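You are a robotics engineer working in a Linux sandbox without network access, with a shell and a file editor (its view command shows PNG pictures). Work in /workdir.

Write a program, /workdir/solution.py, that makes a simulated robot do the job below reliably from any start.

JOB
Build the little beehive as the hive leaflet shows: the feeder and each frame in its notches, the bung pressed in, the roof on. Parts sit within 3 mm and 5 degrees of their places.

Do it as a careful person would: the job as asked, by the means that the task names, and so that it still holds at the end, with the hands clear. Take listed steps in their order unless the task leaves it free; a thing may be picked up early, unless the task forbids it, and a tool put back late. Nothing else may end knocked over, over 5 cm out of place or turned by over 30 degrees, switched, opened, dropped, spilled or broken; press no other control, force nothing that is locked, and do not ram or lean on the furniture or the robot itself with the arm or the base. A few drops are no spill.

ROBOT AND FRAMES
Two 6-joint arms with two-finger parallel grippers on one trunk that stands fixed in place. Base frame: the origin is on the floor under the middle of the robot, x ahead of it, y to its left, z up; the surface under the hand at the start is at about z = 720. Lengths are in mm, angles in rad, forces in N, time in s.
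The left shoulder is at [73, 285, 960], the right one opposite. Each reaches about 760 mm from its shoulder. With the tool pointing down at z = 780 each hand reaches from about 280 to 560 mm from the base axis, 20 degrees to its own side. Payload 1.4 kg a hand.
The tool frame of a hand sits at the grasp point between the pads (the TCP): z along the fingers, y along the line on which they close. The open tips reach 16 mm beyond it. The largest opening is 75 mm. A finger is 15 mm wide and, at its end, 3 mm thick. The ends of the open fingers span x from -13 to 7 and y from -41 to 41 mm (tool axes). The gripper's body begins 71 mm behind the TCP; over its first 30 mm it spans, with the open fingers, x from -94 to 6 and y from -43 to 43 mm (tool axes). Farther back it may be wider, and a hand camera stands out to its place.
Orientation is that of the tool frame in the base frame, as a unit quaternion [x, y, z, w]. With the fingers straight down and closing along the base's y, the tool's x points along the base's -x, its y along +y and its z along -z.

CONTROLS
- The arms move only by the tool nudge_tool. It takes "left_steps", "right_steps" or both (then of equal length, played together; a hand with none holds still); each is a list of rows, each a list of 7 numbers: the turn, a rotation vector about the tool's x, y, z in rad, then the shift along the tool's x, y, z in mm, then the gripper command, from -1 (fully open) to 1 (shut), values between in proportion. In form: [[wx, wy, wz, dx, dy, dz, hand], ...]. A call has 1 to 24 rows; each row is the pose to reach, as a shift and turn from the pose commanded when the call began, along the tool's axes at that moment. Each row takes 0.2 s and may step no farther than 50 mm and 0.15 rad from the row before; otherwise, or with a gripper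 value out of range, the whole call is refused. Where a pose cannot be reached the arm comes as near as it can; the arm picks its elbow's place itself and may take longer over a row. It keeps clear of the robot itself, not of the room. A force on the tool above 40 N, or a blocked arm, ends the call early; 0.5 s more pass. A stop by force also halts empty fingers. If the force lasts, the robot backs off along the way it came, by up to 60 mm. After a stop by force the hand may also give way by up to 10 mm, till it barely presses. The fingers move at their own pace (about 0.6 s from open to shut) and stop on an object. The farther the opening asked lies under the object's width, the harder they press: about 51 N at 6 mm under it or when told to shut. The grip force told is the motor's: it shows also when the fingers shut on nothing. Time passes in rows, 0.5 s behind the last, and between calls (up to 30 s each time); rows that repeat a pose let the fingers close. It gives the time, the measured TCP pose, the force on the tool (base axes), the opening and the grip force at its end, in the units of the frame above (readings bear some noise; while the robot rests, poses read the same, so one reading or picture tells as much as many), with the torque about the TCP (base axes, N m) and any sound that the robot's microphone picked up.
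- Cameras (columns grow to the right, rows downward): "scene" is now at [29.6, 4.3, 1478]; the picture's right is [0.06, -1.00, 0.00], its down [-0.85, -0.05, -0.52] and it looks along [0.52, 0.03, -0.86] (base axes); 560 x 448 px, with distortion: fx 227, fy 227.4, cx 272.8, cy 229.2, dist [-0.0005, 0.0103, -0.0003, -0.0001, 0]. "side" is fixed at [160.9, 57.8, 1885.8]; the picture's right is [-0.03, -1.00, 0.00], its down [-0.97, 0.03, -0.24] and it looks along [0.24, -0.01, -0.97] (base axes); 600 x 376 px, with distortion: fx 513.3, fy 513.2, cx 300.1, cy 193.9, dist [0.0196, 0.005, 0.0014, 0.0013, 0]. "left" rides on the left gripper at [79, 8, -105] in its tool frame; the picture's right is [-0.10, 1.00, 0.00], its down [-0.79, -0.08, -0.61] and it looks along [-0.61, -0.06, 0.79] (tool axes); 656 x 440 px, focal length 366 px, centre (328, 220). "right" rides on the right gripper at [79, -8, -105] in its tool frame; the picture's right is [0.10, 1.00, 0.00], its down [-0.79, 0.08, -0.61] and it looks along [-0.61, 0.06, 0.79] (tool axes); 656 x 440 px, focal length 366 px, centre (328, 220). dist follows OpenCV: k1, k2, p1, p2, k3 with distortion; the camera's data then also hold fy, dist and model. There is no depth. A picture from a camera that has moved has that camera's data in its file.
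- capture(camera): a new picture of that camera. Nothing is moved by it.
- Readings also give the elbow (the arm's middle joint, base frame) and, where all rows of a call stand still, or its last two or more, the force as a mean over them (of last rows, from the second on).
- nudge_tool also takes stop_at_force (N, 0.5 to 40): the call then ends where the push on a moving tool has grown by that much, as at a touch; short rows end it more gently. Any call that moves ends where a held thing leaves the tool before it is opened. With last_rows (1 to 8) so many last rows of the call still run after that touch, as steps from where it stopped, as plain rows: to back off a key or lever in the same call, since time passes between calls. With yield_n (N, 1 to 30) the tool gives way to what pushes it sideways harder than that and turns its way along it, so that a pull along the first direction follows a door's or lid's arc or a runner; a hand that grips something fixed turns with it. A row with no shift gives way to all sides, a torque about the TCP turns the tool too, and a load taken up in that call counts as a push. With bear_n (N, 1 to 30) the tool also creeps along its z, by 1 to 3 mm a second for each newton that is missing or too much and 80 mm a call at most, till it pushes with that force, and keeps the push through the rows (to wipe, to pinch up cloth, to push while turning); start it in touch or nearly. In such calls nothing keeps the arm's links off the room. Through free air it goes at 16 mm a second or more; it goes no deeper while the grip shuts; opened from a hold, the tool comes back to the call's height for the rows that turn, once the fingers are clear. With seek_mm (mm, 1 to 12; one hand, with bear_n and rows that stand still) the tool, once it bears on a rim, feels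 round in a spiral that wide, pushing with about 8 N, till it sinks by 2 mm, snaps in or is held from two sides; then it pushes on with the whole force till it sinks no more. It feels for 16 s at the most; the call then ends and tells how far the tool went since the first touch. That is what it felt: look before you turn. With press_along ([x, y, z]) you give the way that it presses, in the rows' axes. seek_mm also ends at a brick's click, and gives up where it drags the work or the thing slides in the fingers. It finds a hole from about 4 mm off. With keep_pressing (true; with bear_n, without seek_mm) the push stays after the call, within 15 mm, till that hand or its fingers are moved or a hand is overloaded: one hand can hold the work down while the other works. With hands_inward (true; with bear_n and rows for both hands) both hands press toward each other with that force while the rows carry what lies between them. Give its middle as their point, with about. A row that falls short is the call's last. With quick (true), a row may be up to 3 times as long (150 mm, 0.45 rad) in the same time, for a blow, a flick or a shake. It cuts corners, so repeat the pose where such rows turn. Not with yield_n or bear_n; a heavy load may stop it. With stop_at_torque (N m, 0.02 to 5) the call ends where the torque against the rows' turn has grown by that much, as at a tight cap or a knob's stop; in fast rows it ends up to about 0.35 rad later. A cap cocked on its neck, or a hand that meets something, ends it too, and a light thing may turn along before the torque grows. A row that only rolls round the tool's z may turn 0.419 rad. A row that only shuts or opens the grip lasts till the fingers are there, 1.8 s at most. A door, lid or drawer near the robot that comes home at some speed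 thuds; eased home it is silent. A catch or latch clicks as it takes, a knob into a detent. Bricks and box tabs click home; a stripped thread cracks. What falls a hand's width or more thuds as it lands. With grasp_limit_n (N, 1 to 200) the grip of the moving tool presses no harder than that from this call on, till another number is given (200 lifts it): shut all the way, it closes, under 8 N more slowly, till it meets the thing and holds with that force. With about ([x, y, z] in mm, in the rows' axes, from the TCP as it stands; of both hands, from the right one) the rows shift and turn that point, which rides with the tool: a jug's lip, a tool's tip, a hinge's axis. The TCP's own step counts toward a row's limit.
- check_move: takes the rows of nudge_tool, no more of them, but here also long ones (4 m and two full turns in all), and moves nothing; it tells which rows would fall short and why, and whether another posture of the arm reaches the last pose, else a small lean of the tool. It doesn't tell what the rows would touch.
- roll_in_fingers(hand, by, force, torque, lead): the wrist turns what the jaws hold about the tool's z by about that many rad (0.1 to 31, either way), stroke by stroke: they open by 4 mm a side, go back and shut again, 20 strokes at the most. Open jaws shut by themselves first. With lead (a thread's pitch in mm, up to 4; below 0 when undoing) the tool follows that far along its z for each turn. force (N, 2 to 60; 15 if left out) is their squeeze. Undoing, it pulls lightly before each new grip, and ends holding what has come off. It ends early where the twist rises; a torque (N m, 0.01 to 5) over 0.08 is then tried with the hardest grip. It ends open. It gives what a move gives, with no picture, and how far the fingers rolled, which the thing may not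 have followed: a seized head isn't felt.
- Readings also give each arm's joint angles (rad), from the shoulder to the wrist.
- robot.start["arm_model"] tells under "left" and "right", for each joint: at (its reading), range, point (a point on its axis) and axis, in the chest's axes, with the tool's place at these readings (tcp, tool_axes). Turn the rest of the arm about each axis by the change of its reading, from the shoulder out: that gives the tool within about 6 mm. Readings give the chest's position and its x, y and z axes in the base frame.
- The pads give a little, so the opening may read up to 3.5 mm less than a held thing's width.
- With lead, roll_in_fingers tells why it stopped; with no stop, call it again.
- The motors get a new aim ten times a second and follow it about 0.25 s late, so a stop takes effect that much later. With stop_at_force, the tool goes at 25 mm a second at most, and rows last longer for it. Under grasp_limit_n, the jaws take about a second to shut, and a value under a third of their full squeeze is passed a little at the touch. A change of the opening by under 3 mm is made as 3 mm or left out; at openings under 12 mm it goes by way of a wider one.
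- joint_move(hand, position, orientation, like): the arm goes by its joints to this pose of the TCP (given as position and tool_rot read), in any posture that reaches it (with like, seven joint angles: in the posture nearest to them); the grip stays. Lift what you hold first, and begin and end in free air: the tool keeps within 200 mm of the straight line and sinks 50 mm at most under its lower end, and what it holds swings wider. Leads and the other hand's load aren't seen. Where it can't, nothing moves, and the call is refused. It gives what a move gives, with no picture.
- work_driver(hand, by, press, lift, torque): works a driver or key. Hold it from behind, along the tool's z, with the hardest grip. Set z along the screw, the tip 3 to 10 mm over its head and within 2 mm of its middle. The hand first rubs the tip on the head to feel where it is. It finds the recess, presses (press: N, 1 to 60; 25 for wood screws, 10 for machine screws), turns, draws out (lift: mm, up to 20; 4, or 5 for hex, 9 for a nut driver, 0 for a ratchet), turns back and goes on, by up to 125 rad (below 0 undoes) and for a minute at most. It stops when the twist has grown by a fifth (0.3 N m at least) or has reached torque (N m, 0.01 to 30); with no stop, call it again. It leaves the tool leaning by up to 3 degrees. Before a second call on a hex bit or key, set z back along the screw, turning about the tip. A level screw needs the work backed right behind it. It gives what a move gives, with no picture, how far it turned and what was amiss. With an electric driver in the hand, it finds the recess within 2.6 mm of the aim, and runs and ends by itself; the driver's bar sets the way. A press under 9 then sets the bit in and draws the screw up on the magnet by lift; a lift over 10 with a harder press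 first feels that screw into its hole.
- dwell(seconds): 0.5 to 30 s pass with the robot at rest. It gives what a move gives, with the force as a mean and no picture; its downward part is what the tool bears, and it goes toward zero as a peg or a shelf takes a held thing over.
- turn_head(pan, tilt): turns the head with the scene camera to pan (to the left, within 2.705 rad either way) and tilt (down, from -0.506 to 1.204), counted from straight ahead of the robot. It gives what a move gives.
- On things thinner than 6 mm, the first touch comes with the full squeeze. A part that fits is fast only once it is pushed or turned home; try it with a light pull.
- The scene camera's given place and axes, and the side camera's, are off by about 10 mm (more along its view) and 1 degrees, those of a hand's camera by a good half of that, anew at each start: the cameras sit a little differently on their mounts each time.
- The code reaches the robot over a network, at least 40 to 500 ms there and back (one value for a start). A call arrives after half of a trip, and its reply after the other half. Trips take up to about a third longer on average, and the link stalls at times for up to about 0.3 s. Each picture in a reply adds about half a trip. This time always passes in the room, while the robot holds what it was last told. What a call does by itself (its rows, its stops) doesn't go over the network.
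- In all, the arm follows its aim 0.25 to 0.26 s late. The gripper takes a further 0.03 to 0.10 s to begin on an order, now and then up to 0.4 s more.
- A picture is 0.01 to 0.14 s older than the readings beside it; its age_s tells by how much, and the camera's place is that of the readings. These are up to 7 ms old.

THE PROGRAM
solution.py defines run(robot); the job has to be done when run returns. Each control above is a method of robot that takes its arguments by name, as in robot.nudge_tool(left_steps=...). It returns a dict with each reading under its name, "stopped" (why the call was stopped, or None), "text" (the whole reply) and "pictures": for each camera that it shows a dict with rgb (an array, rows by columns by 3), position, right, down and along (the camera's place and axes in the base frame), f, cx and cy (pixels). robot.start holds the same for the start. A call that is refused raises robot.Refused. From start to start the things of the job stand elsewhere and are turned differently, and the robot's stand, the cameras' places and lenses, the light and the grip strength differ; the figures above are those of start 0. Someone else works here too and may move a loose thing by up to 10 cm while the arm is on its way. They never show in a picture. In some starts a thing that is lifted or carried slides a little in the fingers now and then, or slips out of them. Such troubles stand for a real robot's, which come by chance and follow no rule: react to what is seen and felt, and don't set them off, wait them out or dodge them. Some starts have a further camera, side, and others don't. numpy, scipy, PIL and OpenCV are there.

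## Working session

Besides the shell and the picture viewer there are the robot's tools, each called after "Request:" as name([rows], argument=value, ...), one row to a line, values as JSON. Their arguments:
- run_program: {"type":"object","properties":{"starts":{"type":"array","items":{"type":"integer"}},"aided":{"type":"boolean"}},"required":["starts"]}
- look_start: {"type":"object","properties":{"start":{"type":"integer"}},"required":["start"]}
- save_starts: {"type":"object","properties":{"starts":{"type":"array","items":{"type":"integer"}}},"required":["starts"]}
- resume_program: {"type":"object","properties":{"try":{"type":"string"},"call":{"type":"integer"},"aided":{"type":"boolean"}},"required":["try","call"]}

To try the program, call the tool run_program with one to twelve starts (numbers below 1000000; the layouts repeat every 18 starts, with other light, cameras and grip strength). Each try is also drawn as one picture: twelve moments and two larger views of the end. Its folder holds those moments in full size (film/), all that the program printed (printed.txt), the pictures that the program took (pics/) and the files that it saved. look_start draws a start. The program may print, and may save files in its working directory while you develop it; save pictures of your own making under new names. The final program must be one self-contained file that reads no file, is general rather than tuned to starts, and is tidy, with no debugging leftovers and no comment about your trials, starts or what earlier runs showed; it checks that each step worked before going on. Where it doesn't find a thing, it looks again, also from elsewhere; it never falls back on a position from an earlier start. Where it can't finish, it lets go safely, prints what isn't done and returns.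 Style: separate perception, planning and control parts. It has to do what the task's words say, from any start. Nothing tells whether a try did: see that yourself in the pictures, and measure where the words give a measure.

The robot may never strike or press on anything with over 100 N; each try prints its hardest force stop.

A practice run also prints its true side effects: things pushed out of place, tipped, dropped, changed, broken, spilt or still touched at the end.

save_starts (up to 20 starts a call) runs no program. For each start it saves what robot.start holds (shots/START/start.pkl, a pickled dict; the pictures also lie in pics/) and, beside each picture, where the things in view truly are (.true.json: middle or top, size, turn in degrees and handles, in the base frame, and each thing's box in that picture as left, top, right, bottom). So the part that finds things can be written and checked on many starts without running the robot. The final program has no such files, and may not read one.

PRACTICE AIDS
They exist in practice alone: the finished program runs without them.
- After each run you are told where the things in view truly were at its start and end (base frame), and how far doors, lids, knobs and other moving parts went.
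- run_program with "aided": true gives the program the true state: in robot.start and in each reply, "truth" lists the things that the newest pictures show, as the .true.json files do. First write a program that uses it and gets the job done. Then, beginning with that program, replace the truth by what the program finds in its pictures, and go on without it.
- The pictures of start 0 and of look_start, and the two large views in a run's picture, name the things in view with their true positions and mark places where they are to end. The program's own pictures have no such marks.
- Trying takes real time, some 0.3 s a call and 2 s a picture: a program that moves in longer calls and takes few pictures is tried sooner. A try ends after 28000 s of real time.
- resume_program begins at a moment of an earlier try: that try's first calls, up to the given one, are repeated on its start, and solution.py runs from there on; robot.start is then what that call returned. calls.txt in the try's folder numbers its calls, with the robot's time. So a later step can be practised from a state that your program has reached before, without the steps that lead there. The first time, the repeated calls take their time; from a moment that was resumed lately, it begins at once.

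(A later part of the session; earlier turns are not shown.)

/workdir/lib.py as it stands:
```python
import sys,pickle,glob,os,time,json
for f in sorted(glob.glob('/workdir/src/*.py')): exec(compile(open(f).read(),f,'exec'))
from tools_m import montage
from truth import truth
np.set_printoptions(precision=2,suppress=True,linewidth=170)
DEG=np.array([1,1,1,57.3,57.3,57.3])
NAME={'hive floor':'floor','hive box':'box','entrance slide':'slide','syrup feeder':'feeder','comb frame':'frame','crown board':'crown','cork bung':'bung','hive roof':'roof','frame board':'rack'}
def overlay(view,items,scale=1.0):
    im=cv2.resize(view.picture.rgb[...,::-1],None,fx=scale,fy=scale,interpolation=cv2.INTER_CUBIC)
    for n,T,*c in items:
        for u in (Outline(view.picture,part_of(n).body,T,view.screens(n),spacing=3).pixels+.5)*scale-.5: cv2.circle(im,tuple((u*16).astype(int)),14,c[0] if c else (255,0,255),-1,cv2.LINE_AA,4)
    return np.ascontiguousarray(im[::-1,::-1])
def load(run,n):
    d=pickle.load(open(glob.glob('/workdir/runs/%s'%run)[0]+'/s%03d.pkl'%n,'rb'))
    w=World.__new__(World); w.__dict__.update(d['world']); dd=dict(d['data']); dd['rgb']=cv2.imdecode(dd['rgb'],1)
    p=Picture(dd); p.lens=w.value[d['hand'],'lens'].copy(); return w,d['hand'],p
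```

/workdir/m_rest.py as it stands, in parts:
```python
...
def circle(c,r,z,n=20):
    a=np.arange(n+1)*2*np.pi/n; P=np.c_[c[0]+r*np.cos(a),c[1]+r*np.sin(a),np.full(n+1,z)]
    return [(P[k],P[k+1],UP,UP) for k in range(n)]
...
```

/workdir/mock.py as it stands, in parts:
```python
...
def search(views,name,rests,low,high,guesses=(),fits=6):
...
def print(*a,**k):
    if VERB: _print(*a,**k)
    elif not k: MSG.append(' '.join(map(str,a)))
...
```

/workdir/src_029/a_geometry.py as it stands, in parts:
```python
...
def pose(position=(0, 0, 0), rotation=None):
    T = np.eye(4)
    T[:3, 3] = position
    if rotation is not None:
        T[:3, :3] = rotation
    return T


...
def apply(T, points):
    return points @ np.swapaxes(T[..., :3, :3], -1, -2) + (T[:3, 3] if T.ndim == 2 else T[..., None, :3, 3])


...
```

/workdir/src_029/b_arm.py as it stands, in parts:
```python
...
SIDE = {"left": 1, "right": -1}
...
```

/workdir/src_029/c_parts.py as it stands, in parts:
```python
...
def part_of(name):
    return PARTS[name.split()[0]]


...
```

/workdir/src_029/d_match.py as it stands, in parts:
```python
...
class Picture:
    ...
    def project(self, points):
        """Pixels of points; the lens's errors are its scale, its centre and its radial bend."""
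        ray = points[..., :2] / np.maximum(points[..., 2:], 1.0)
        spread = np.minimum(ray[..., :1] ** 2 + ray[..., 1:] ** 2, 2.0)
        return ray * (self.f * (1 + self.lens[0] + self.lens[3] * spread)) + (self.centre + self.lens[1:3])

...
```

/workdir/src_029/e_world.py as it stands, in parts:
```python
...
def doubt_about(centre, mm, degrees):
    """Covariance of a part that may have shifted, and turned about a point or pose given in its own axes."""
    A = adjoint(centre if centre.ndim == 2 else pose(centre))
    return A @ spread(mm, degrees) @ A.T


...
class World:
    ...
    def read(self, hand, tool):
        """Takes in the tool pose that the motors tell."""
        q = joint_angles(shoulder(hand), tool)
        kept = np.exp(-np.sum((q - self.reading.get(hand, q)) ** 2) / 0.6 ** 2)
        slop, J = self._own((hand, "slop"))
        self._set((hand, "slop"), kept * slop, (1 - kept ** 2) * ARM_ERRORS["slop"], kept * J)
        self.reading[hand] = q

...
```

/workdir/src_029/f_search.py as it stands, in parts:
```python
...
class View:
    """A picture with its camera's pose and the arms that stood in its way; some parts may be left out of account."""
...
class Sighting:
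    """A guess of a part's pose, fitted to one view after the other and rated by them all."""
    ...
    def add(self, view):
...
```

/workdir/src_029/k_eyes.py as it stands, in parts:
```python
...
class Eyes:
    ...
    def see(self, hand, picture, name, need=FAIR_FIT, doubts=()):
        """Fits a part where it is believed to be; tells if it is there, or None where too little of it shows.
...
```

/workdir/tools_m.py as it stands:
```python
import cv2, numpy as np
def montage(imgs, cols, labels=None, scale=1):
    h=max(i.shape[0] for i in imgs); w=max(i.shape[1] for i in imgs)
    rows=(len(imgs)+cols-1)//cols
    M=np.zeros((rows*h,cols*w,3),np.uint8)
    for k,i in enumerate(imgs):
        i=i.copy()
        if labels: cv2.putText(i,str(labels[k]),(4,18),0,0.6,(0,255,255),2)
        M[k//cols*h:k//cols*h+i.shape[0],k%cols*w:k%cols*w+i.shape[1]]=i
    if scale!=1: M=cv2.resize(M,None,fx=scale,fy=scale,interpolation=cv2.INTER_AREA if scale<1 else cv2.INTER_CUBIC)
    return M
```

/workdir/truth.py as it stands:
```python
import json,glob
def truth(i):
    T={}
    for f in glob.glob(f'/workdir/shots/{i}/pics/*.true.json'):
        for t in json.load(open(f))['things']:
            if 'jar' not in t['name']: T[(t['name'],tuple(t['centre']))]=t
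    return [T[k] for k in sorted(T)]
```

```bash
cd /workdir; export OMP_NUM_THREADS=1 OPENBLAS_NUM_THREADS=1; cat dev_seed.py dev_cap.py v/config.py ed.py; cat mock.py; cat > t_.py <<'E'
from lib import *
for run,n in (('029_start69',23),('029_start66',157),('029_start69',35)):
    w,h,p=load(run,n); v=View(w,h,p); im=np.ascontiguousarray(p.rgb[...,::-1]); F=w.pose('floor')
    for x in (-260,-240,-220):
        for u in p.project(apply(v.back@F,np.array([(x,y,0) for y in range(-700,0,10)],float))): cv2.circle(im,tuple(u.astype(int)),1,(255,0,255) if x==-240 else (0,255,0),-1)
    for y in (-580,-600,-620):
        for u in p.project(apply(v.back@F,np.array([(x,y,0) for x in range(-300,100,10)],float))): cv2.circle(im,tuple(u.astype(int)),1,(255,0,255) if y==-600 else (0,255,0),-1)
    cv2.imwrite('v/t%d.png'%n,im[::-1,::-1])
cv2.imwrite('v/out.png',np.hstack([cv2.imread('v/t%d.png'%n) for n in (23,157)]))
E
python t_.py
```

```text
# ---- development only (aided runs): seeds the parts from the truth, and fits only some of them
_TRUE=pickle.load(open('/workdir/v/truth18.pkl','rb')); _CFG={}; exec(open('/workdir/v/config.py').read(),_CFG)
def _layout(start):
    T={t['name']:np.array(t['middle'] if 'middle' in t else t['centre'],float) for t in start['truth']}
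    key={'hive box':'box','hive roof':'roof','crown board':'crown','syrup feeder':'feeder','cork bung':'bung'}
    return int(np.argmin([sum(np.linalg.norm(T[k]-apply(P[n],PARTS[n].body.middle)) for k,n in key.items() if k in T) for P in _TRUE]))
_survey=Scout.survey; _TODO=[]; _bfit=Builder.fit
Builder.fit=lambda s,n: n not in _TODO or _bfit(s,n)
def _seeded(s):
    i=_layout(_R[0].start); P=_TRUE[i]; w=s.world; todo=_CFG['TODO'].get(i); log('LAYOUT',i,todo)
    _TODO[:]=todo or list(SEATS)
    if i in _CFG['SURVEY']: return _survey(s)
    for h in SIDE: s.arms.park(h)
    w.put('floor',P['floor'],spread((3,3,.3),(.1,.1,1)))
    for n in ('rack','box','roof','crown','feeder','slide','bung'): w.put(n,P[n],doubt_about(PARTS[n].body.middle,3,1 if n=='rack' else 2.5))
    for n,y in zip(FRAMES,NOTCHES): w.put(n,shift(0,y,RACK_LEDGE),spread((1.5,.7,.3),.7),on='rack',holder='rack')
    w.surveyed=True
    s.anchor('right'); s.view_of('right',Wish(apply(P['rack'],PARTS['stock'].body.corners),370,(.6,0,-.8))); s.arms.park('right')
    s.anchor('left'); s.view_of('left',Wish(apply(P['box'],PARTS['box'].body.corners),350,(.6,0,-.8))); return True
Scout.survey=_seeded
_CAP[0]=620
TODO={17:['box','crown','roof'],4:['box','crown','roof'],12:['box','slide','frame 1','frame 2'],15:['box','slide','frame 3'],10:['box','crown','roof'],13:['box','feeder','frame 5','frame 4']}
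SURVEY=set()
def edit(p,*pairs):
    p='/workdir/src/'+p if '/' not in p else p
    s=open(p).read()
    for a,b in pairs:
        assert s.count(a)==1,(p,a,s.count(a)); s=s.replace(a,b)
    open(p,'w').write(s)
def between(p,start,end,new):
    p='/workdir/src/'+p if '/' not in p else p
    s=open(p).read(); a=s.index(start); b=s.index(end,a) if end else len(s); open(p,'w').write(s[:a]+new+s[b:])
# offline logic test: kinematic robot, perception faked from the truth.  mock.py layout[,..] [parts..]
import sys,os,pickle,time,glob,traceback
for f in sorted(glob.glob('/workdir/src/*.py')): exec(compile(open(f).read(),f,'exec'))
np.set_printoptions(precision=1,suppress=True,linewidth=200)
TRUE=pickle.load(open('/workdir/v/truth18.pkl','rb')); VERB=os.environ.get('V')
def say(*a):
    if VERB: print('   ',*a,flush=True)
class Mock:
    class Refused(Exception): pass
    def __init__(s,i):
        s.rng=r=np.random.default_rng(i); s.P={k:v.copy() for k,v in TRUE[i%18].items() if k!='stock'}; s.t=0; s.calls=0
        for n in s.P:   # rest on whatever is below
            if n in('slide','roof','crown','feeder','bung','box') and not (n=='feeder' and s.P[n][2,3]>803):
                low=apply(s.P[n],part_of(n).body.corners)[:,2].min(); s.P[n][2,3]+=max(0,720-low)
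        s.off={h:r.normal(size=6)*np.radians([1,1,1.2,1.8,1.8,1.8]) for h in SIDE}; s.base={h:shoulder(h)@from_twist(r.normal(size=6)*[4,4,3,.006,.006,.006]) for h in SIDE}
        s.mount={h:CAMERA_MOUNT[h]@from_twist(r.normal(size=6)*[3,3,3,.008,.008,.008]) for h in SIDE}
        s.told={'left':shift(274,13,984)@DOWN,'right':shift(286,-270,1022)@DOWN}; s.cmd=dict(s.told); s.w={h:75.0 for h in SIDE}; s.hold={}; s.hits={}; s.kg={}
        s.start=s.reply(None)
    def links(s,h,told=None):
        q=joint_angles(shoulder(h),s.told[h] if told is None else told)
        return link_poses(s.base[h],q+s.off[h]+FLEX*gravity_torques(link_poses(shoulder(h),q),*(s.world.load[h] if hasattr(s,'world') else ())))
    def reply(s,stopped):
        r=dict(t=s.t,stopped=stopped,text='',pictures={})
        for h in SIDE: r.update({h+'_position':s.told[h][:3,3].copy(),h+'_tool_rot':Rotation.from_matrix(s.told[h][:3,:3]).as_quat(),h+'_width':s.w[h],h+'_force':[0,0,0],h+'_grasp_force':50.0*(h in s.hold)})
        return r
    def extent(s,h,T):
        back,front=-9,5; pts=np.array([(x,y,z) for x,z in ((0,13),(0,8),(-8,6),(3,4),(-8,0)) for y in np.arange(-s.w[h]/2-.01,s.w[h]/2+.2,.2)]); best=None
        for n,P in s.P.items():
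            if n in('rack','floor'): continue
            loc=apply(inverse(P)@T,pts); ins=np.min([so.depth(loc) for so in part_of(n).body.solids],0)<0
            if ins.any() and (best is None or ins.sum()>best[0]): best=(ins.sum(),n,pts[ins,1].min(),pts[ins,1].max())
        return best
    def nudge_tool(s,left_steps=None,right_steps=None,**o):
        s.calls+=1; h='left' if left_steps else 'right'; rows=left_steps or right_steps; C=s.cmd[h]; last=pose(); stopped=None
        assert 1<=len(rows)<=24
        for v in rows:
            D=from_twist(np.r_[v[3:6],v[:3]]); mm,deg=gap(last,D); assert mm<=50 and deg<=8.59,(mm,deg); last=D; s.t+=.2
            q=joint_angles(shoulder(h),C@D); qc=np.clip(q,JOINT_LOW,JOINT_HIGH); T=link_poses(shoulder(h),qc)[-1]; s.cmd[h]=T
            if gap(T,C@D)[0]>8: s.hits['limit '+h]=round(max(s.hits.get('limit '+h,0),gap(T,C@D)[0]))
            qe=qc; ld=s.world.load[h]
            if h in s.hold:
                ramp=min(1,(rows.index(v)+1)/min(len(rows),3)); k=s.kg.get(h,0); ld=(k+(max(ld[0],0)-k)*ramp,ld[1])
            if v is rows[-1]: s.kg[h]=max(ld[0],0)
            for _ in range(4 if ld else 0): LL=link_poses(shoulder(h),qe); qe=qc+(gravity_torques(LL,*ld)-gravity_torques(LL))/STIFFNESS
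            T=link_poses(shoulder(h),qe+s.rng.normal(size=6)*.0007-np.clip(qe-joint_angles(shoulder(h),s.told[h]),-FRICTION,FRICTION))[-1]
            L=s.links(h,T); held=s.hold.get(h,(None,))[0]; both=held and s.hold.get(OTHER[h],(None,))[0]==held
            if held and not both:
                P=L[-1]@s.hold[h][1]; pts=apply(P,part_of(held).skin); old=apply(s.P[held],part_of(held).skin)
                seat=SEATS.get(held); floor=719.5
                if seat:
                    S=s.P[seat.base]@seat.place; e=apply(s.P[held],part_of(held).body.middle)-apply(S,part_of(held).body.middle)
                    if np.hypot(*e[:2])<9: floor=apply(S,part_of(held).skin)[:,2].min()-.3
                if pts[:,2].min()<floor and pts[:,2].min()<old[:,2].min():
                    k=np.clip((old[:,2].min()-floor)/(old[:,2].min()-pts[:,2].min()),0,1); T=blend(s.told[h],T,k); L=s.links(h,T); P=L[-1]@s.hold[h][1]; stopped='touch' if o else None
                s.P[held]=P
                for n,Q in s.P.items():
                    if n!=held and not(held=='roof' and n not in('floor','rack')) and not(held=='bung' and n=='crown'):
                        d=distances(pts,[(part_of(n).body,Q)],5.0).min()
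                        if d<-3.1: s.hits[f'{held}>{n}']=round(min(s.hits.get(f'{held}>{n}',0),d),1); say('HIT',held,n,d,'call',s.calls,(inverse(Q)@P)[:3,3],[f.name for f in traceback.extract_stack()[2:-3]][4:])
            s.told[h]=T
            balls=arm_balls(round(s.w[h])); pts=np.einsum('nij,nj->ni',L[balls[:,0].astype(int)][:,:3,:3],balls[:,1:4])+L[balls[:,0].astype(int)][:,:3,3]
            Lo=s.links(OTHER[h])
            for n,B in [(n,[(part_of(n).body,Q)]) for n,Q in s.P.items() if n!=held]+[('table',[(TABLE_TOP,pose())]),('around',[(SURROUNDINGS,s.P['floor'])]),('arm',[(gripper_body(round(s.w[OTHER[h]])),Lo[-1])]+[(b,Lo[k]) for k,b in LINK_BODIES])]:
                d=(distances(pts,B,balls[:,4]+5)-balls[:,4]).min()
                if d<-1 and n!='bung': s.hits[f'{h[0]}>{n}']=round(min(s.hits.get(f'{h[0]}>{n}',0),d),1); say('HIT',h,n,d,'call',s.calls,[f.name for f in traceback.extract_stack()[2:-3]])
            want=(1-v[6])*37.5
            if want>s.w[h]+1:
                s.hold.pop(h,None); s.w[h]=want
            elif h not in s.hold and want<s.w[h]-1:
                e=s.extent(h,L[-1])
                if e and want<e[3]-e[2]:
                    G=inverse(L[-1])@s.P[e[1]]; k=np.argmax(np.abs(G[1,:3])); ax=G[:3,k]*np.sign(G[1,k])
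                    if e[1]!='bung': G=from_twist(np.r_[0,0,0,np.cross(ax,Y)])@G
                    G=shift(y=-(e[2]+e[3])/2)@G; s.hold[h]=(e[1],G); s.P[e[1]]=L[-1]@G; s.w[h]=min(75.,e[3]-e[2]+8); e2=s.extent(h,L[-1]); s.w[h]=e2[3]-e2[2] if e2 and e2[1]==e[1] else e[3]-e[2]
                else: s.w[h]=want
            if stopped: break
        s.t+=.7
        return s.reply(stopped)
    def capture(s,camera):
        s.calls+=1; C=s.told[camera]@CAMERA_MOUNT[camera]
        return dict(pictures={camera:dict(rgb=np.zeros((440,656,3),np.uint8),f=366,cx=328,cy=220,position=C[:3,3],right=C[:3,0],down=C[:3,1],along=C[:3,2],
            true=(inverse(s.links(camera)[-1]@s.mount[camera]),{k:v.copy() for k,v in s.P.items()},inverse(s.mount[camera])))})
_init=Picture.__init__
def init(s,d): _init(s,d); s.true=d['true']
Picture.__init__=init
def candidates(p,body):
    back,P,tool=p.true
    return [back@T@A for n,T in {**P,'stock':P['rack']}.items() if part_of(n).body is body for A in part_of(n).alike] or [tool]
def fit_body(p,body,T,cov,screens=()):
    G=min(candidates(p,body),key=lambda G:gap(G,T)[0]+2*gap(G,T)[1]); o=Outline(p,body,T,screens); v=to_twist(inverse(T)@G)
    if len(o)<8: return Match(T)
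    if v@np.linalg.solve(cov+spread(.7,.3),v)>40: return Match(T,np.zeros((10,10)),np.zeros(10),.3,len(o),0)
    o=Outline(p,body,G,screens); J=o.jacobian(G)[1]; hits=np.bincount(body.edge[o.index])[body.edge[o.index]]; w=.6/(.5+.08*hits); e=np.random.normal(size=len(o))*.4
    return Match(G,J.T@(J*w[:,None]),J.T@(w*e),.85,len(o),1)
def search(views,name,rests,low,high,guesses=(),fits=6):
    out=[]; part=part_of(name)
    for n in views[-1].picture.true[1]:
        if part_of(n) is not part_of('rack' if name=='stock' else name): continue
        best=max(views,key=lambda v:len(Outline(v.picture,part.body,v.picture.true[0]@v.picture.true[1][n],v.arms))); G=best.picture.true[0]@views[-1].picture.true[1][n]
        m=fit_body(best.picture,part.body,G,spread(1,1),best.arms); T=best.camera@G
        if m.count>25 and (np.array(low)-90<T[:2,3]).all() and (T[:2,3]<np.array(high)+90).all() and not is_taken(views[0].world,name,T):
            x=Sighting(name,T,doubt_about(part.body.middle,1.5,1)); x.hits,x.count,x.match=.85*m.count,m.count,m; out.append(x)
    return out
_plan=plan_legs
def plan_legs(w,n,*a,**k):
    t=time.time(); L=_plan(w,n,*a,**k); txt=L and ' '.join('%s%s(w%d t%d%s)'%(l.hand[0],'~'*l.end.in_air,l.grasp.width,tilt_of(l.end.T@l.grasp.T@DOWN),' a%d'%l.grasp.askew if l.grasp.askew else '') for l in L)
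    say('PLAN',n,txt,'%.1fs'%(time.time()-t)); PL.update({n:txt} if not PL.get(n) else {}); return L
_bi=Builder.__init__
def bi(s,r): _bi(s,r); r.world=s.world
Builder.__init__=bi
_print=print; MSG=[]
def print(*a,**k):
    if VERB: _print(*a,**k)
    elif not k: MSG.append(' '.join(map(str,a)))
def _push(s,h,kg): s.snapped=kg>2.5; say('push',h,kg,'tilt %d'%tilt_of(s.world.pose(h)@DOWN),s.world.posture(h),sag(s.world.posture(h),1.0)*100)
Arms.push=_push
_glide=Arms.glide
def glide(s,h,tools):
    m=s.robot; tip=apply(m.links(h)[-1],FINGERTIP); n=min(m.P,key=lambda n:np.linalg.norm(apply(m.P[n],part_of(n).body.middle)-tip)); d=tools[-1][:3,3]-tools[0][:3,3]
    MSG.append(f'drag {n} {d}'); _glide(s,h,tools); m.P[n]=pose(d)@m.P[n]
Arms.glide=glide
if os.environ.get('PRE'): exec(open(os.environ['PRE']).read())
if __name__=='__main__':
    if sys.argv[2:]:
        for k in list(SEATS):
            if k not in sys.argv[2:]: del SEATS[k]
    for i in map(int,sys.argv[1].split(',')):
        PL={}; MSG.clear(); np.random.seed(i); m=Mock(i); t=time.time()
        try: run(m)
        except Exception: _print(traceback.format_exc()[-700:])
        bad={n:round(float(e)) for n,se in SEATS.items() if (e:=offset_of(n,m.P[n],m.P[se.base]@se.place))>3}
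        _print(f'== {i} sim {m.t:.0f} cpu {time.time()-t:.0f} calls {m.calls} bad {bad} hits',{k:float(v) for k,v in m.hits.items()},'\n   ',{k:v for k,v in PL.items() if v is None or ') ' in v or ' a' in v or os.environ.get('ALL')},'\n   ',list(dict.fromkeys(MSG)),flush=True)
```

View /workdir/v/out.png

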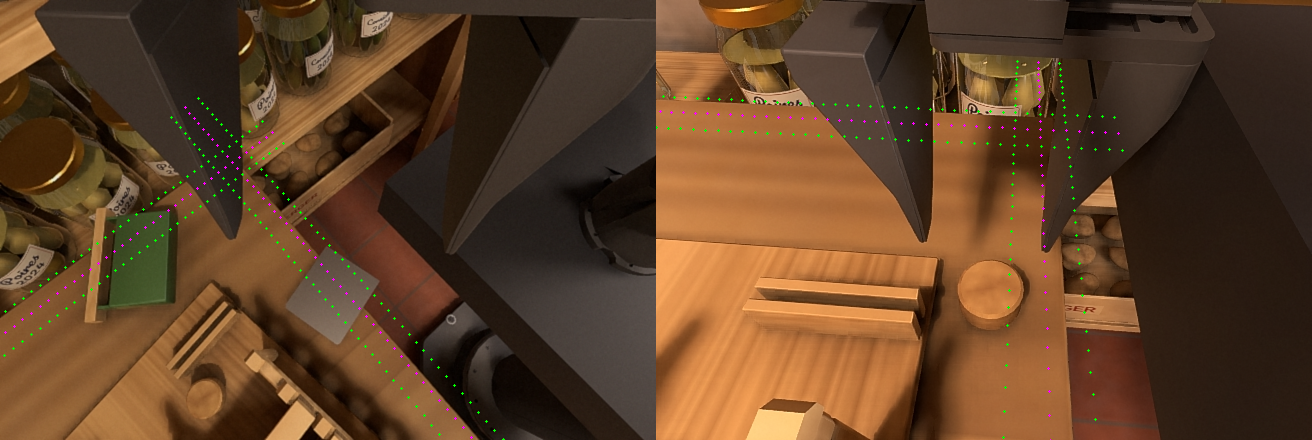

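```bash
cd /workdir; export OMP_NUM_THREADS=1 OPENBLAS_NUM_THREADS=1; cat > t_.py <<'E'
from lib import *
import re
for run in sorted(glob.glob('runs/029_*'))+sorted(glob.glob('runs/028_*')):
    run=os.path.basename(run); L=open('runs/%s/log.txt'%run).read(); done=collections.Counter(); out=collections.defaultdict(list)
    for m in re.finditer(r'^shot (\d+) (\w+).*\n((?:   see.*\n)+)',L,re.M):
        n=int(m[1]); names=[x for x in ('box','crown','slide') if re.search('see %s True'%x,m[3])]
        if not names: continue
        try: w,h,p=load(run,n)
        except Exception: continue
        for name in names:
            if w.holder.get(name) not in SIDE or done[name]>=5: continue
            done[name]+=1; v=View(w,h,p); part=part_of(name); T=w.pose(name); cov=doubt_about(part.body.middle,3,2)
            S=[Sighting(name,T@A,cov).add(v) for A in (pose(),*part.lookalikes)]
            out[name].append('%s%.0f/%+.0f'%('o' if w.holder[name]==h else 'W',S[0].weight,S[0].weight-max(s.weight for s in S[1:])))
    print(run,{k:' '.join(v) for k,v in out.items()},flush=True)
E
time python t_.py
```

```text
029_start58 {'box': 'o128/+16 o93/+19 W206/+67 o106/+30 W216/+68', 'slide': 'o35/-1 o46/+5 W73/+43 o73/+13 o76/+23', 'crown': 'o82/+2 o79/+10 W111/+13 o85/+13 W103/+0'}
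029_start60 {'box': 'o116/+13 o107/+21 W188/+69 o115/+24 W222/+80', 'slide': 'o78/+18 o73/+16 W35/+3 o59/+20 o56/+20', 'crown': 'o59/+5 o58/+11 W121/+10 o52/+3 W115/+6'}
029_start62 {'box': 'o98/+8 o103/+31 W227/+77 o118/+42 W247/+67', 'slide': 'o66/+3 o51/+6 W46/+21 o59/+14 o55/+12', 'crown': 'o118/+10 o127/+11 W131/+4 o73/-15 o85/-7'}
029_start66 {'box': 'o100/-12 o92/-6 W206/-33 o96/-7 W203/-38', 'slide': 'o83/+23 o80/+25 W73/+29 o73/+29 o88/+21', 'crown': 'o110/+23 o103/+18 W127/+11 o104/+21 W111/+11'}
029_start69 {'box': 'o140/+12 o140/+13 W225/+62 o146/+16 W224/+60'}
029_start71 {'box': 'o90/+1 o100/-0 W230/+56 o95/-0 W244/+60', 'slide': 'o38/+6 o45/+11 W49/+18 o59/+24 o55/+17', 'crown': 'o84/+5 o94/+12 o89/+18 o83/+8 W122/+2'}
028_start40 {'box': 'o168/+6 o167/+11 W106/+52 o166/+11 W244/+75', 'crown': 'o55/+11 o98/+16 W199/-4 o99/+0 o94/-1'}
028_start46 {'box': 'o181/+14 o176/+16 W203/+55 o182/+13 W225/+55', 'crown': 'o66/+19 o104/+20 W106/+4 o97/+4 W112/+2'}
028_start48 {'box': 'o136/+5 o137/+15 W169/+47 o134/+15 W158/+44', 'slide': 'o84/+16 o77/+18 W104/+31 o86/+20 o77/+22'}
028_start49 {'box': 'o146/+2 o133/-7 W297/+65 o136/-2 W312/+70'}
028_start51 {'box': 'o144/+15 o142/+12 W137/+41 o146/+16 W142/+46', 'slide': 'o69/+14 o72/+18 W99/+29 o88/+23 o81/+30'}
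028_start53 {'box': 'o108/-0 o101/-1 W211/+69 o104/+3 W238/+59'}
real	1m38.163s
user	1m34.847s
sys	0m1.817s
```

```bash
cd /workdir; for r in runs/02[4-9]_*; do [ -f $r/log.txt ] && grep -h 'search crown' $r/log.txt | head -4 | sed -E 's/  search crown //; s/\([^)]*\|(-?[0-9]+)\/[0-9]+\)/(\1)/g' | awk -v r=$r '{printf "%s %s | ",$1,$2} END{if(NR)print r}'; done | cut -c1-200
```

```text
0.84:350(0) 0.81:317(179) | 0.84:308(0) 0.80:277(-179) | runs/024_start18
0.80:324(-168) 0.76:309(11) | 0.79:463(-168) 0.76:429(11) | runs/024_start20
0.86:525(0) 0.84:486(179) | 0.87:299(1) 0.81:262(-178) | runs/024_start21
0.84:418(84) 0.81:383(-95) | 0.71:118(-91) 0.70:113(89) | runs/024_start23
0.85:476(0) 0.82:433(-179) | 0.71:93(0) 0.70:91(-179) | 0.55:45(1) 0.55:44(-178) | 0.56:54(-177) 0.56:53(-178) | runs/024_start29
0.86:519(-2) 0.83:482(177) | runs/024_start34
0.86:557(0) 0.83:504(179) | runs/026_start37
0.85:425(0) 0.80:379(179) | runs/026_start40
0.83:529(27) 0.80:483(-152) | runs/026_start48
0.86:421(-94) 0.81:385(85) | runs/026_start49
0.84:555(-177) 0.80:507(2) | runs/026_start51
0.81:337(0) 0.78:306(179) | runs/026_start53
0.67:76(0) 0.64:66(-179) | 0.71:210(0) 0.67:183(-179) | 0.67:126(0) 0.64:106(-179) | 0.59:79(0) 0.57:66(-179) | runs/028_start40
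0.70:93(179) 0.68:87(0) | 0.77:200(0) 0.73:177(179) | 0.72:82(0) 0.63:77(179) | 0.74:196(0) 0.70:176(179) | runs/028_start53
0.84:406(0) 0.80:364(178) | 0.70:79(0) 0.68:71(179) | runs/029_start58
0.80:396(17) 0.80:391(-162) | 0.80:563(17) 0.79:549(-162) | runs/029_start60
0.87:468(-171) 0.80:368(8) | runs/029_start62
0.87:528(27) 0.83:469(-152) | runs/029_start66
0.84:430(-178) 0.79:372(1) | runs/029_start69
0.84:376(0) 0.81:345(179) | 0.66:98(29) 0.62:78(-150) | runs/029_start71
```

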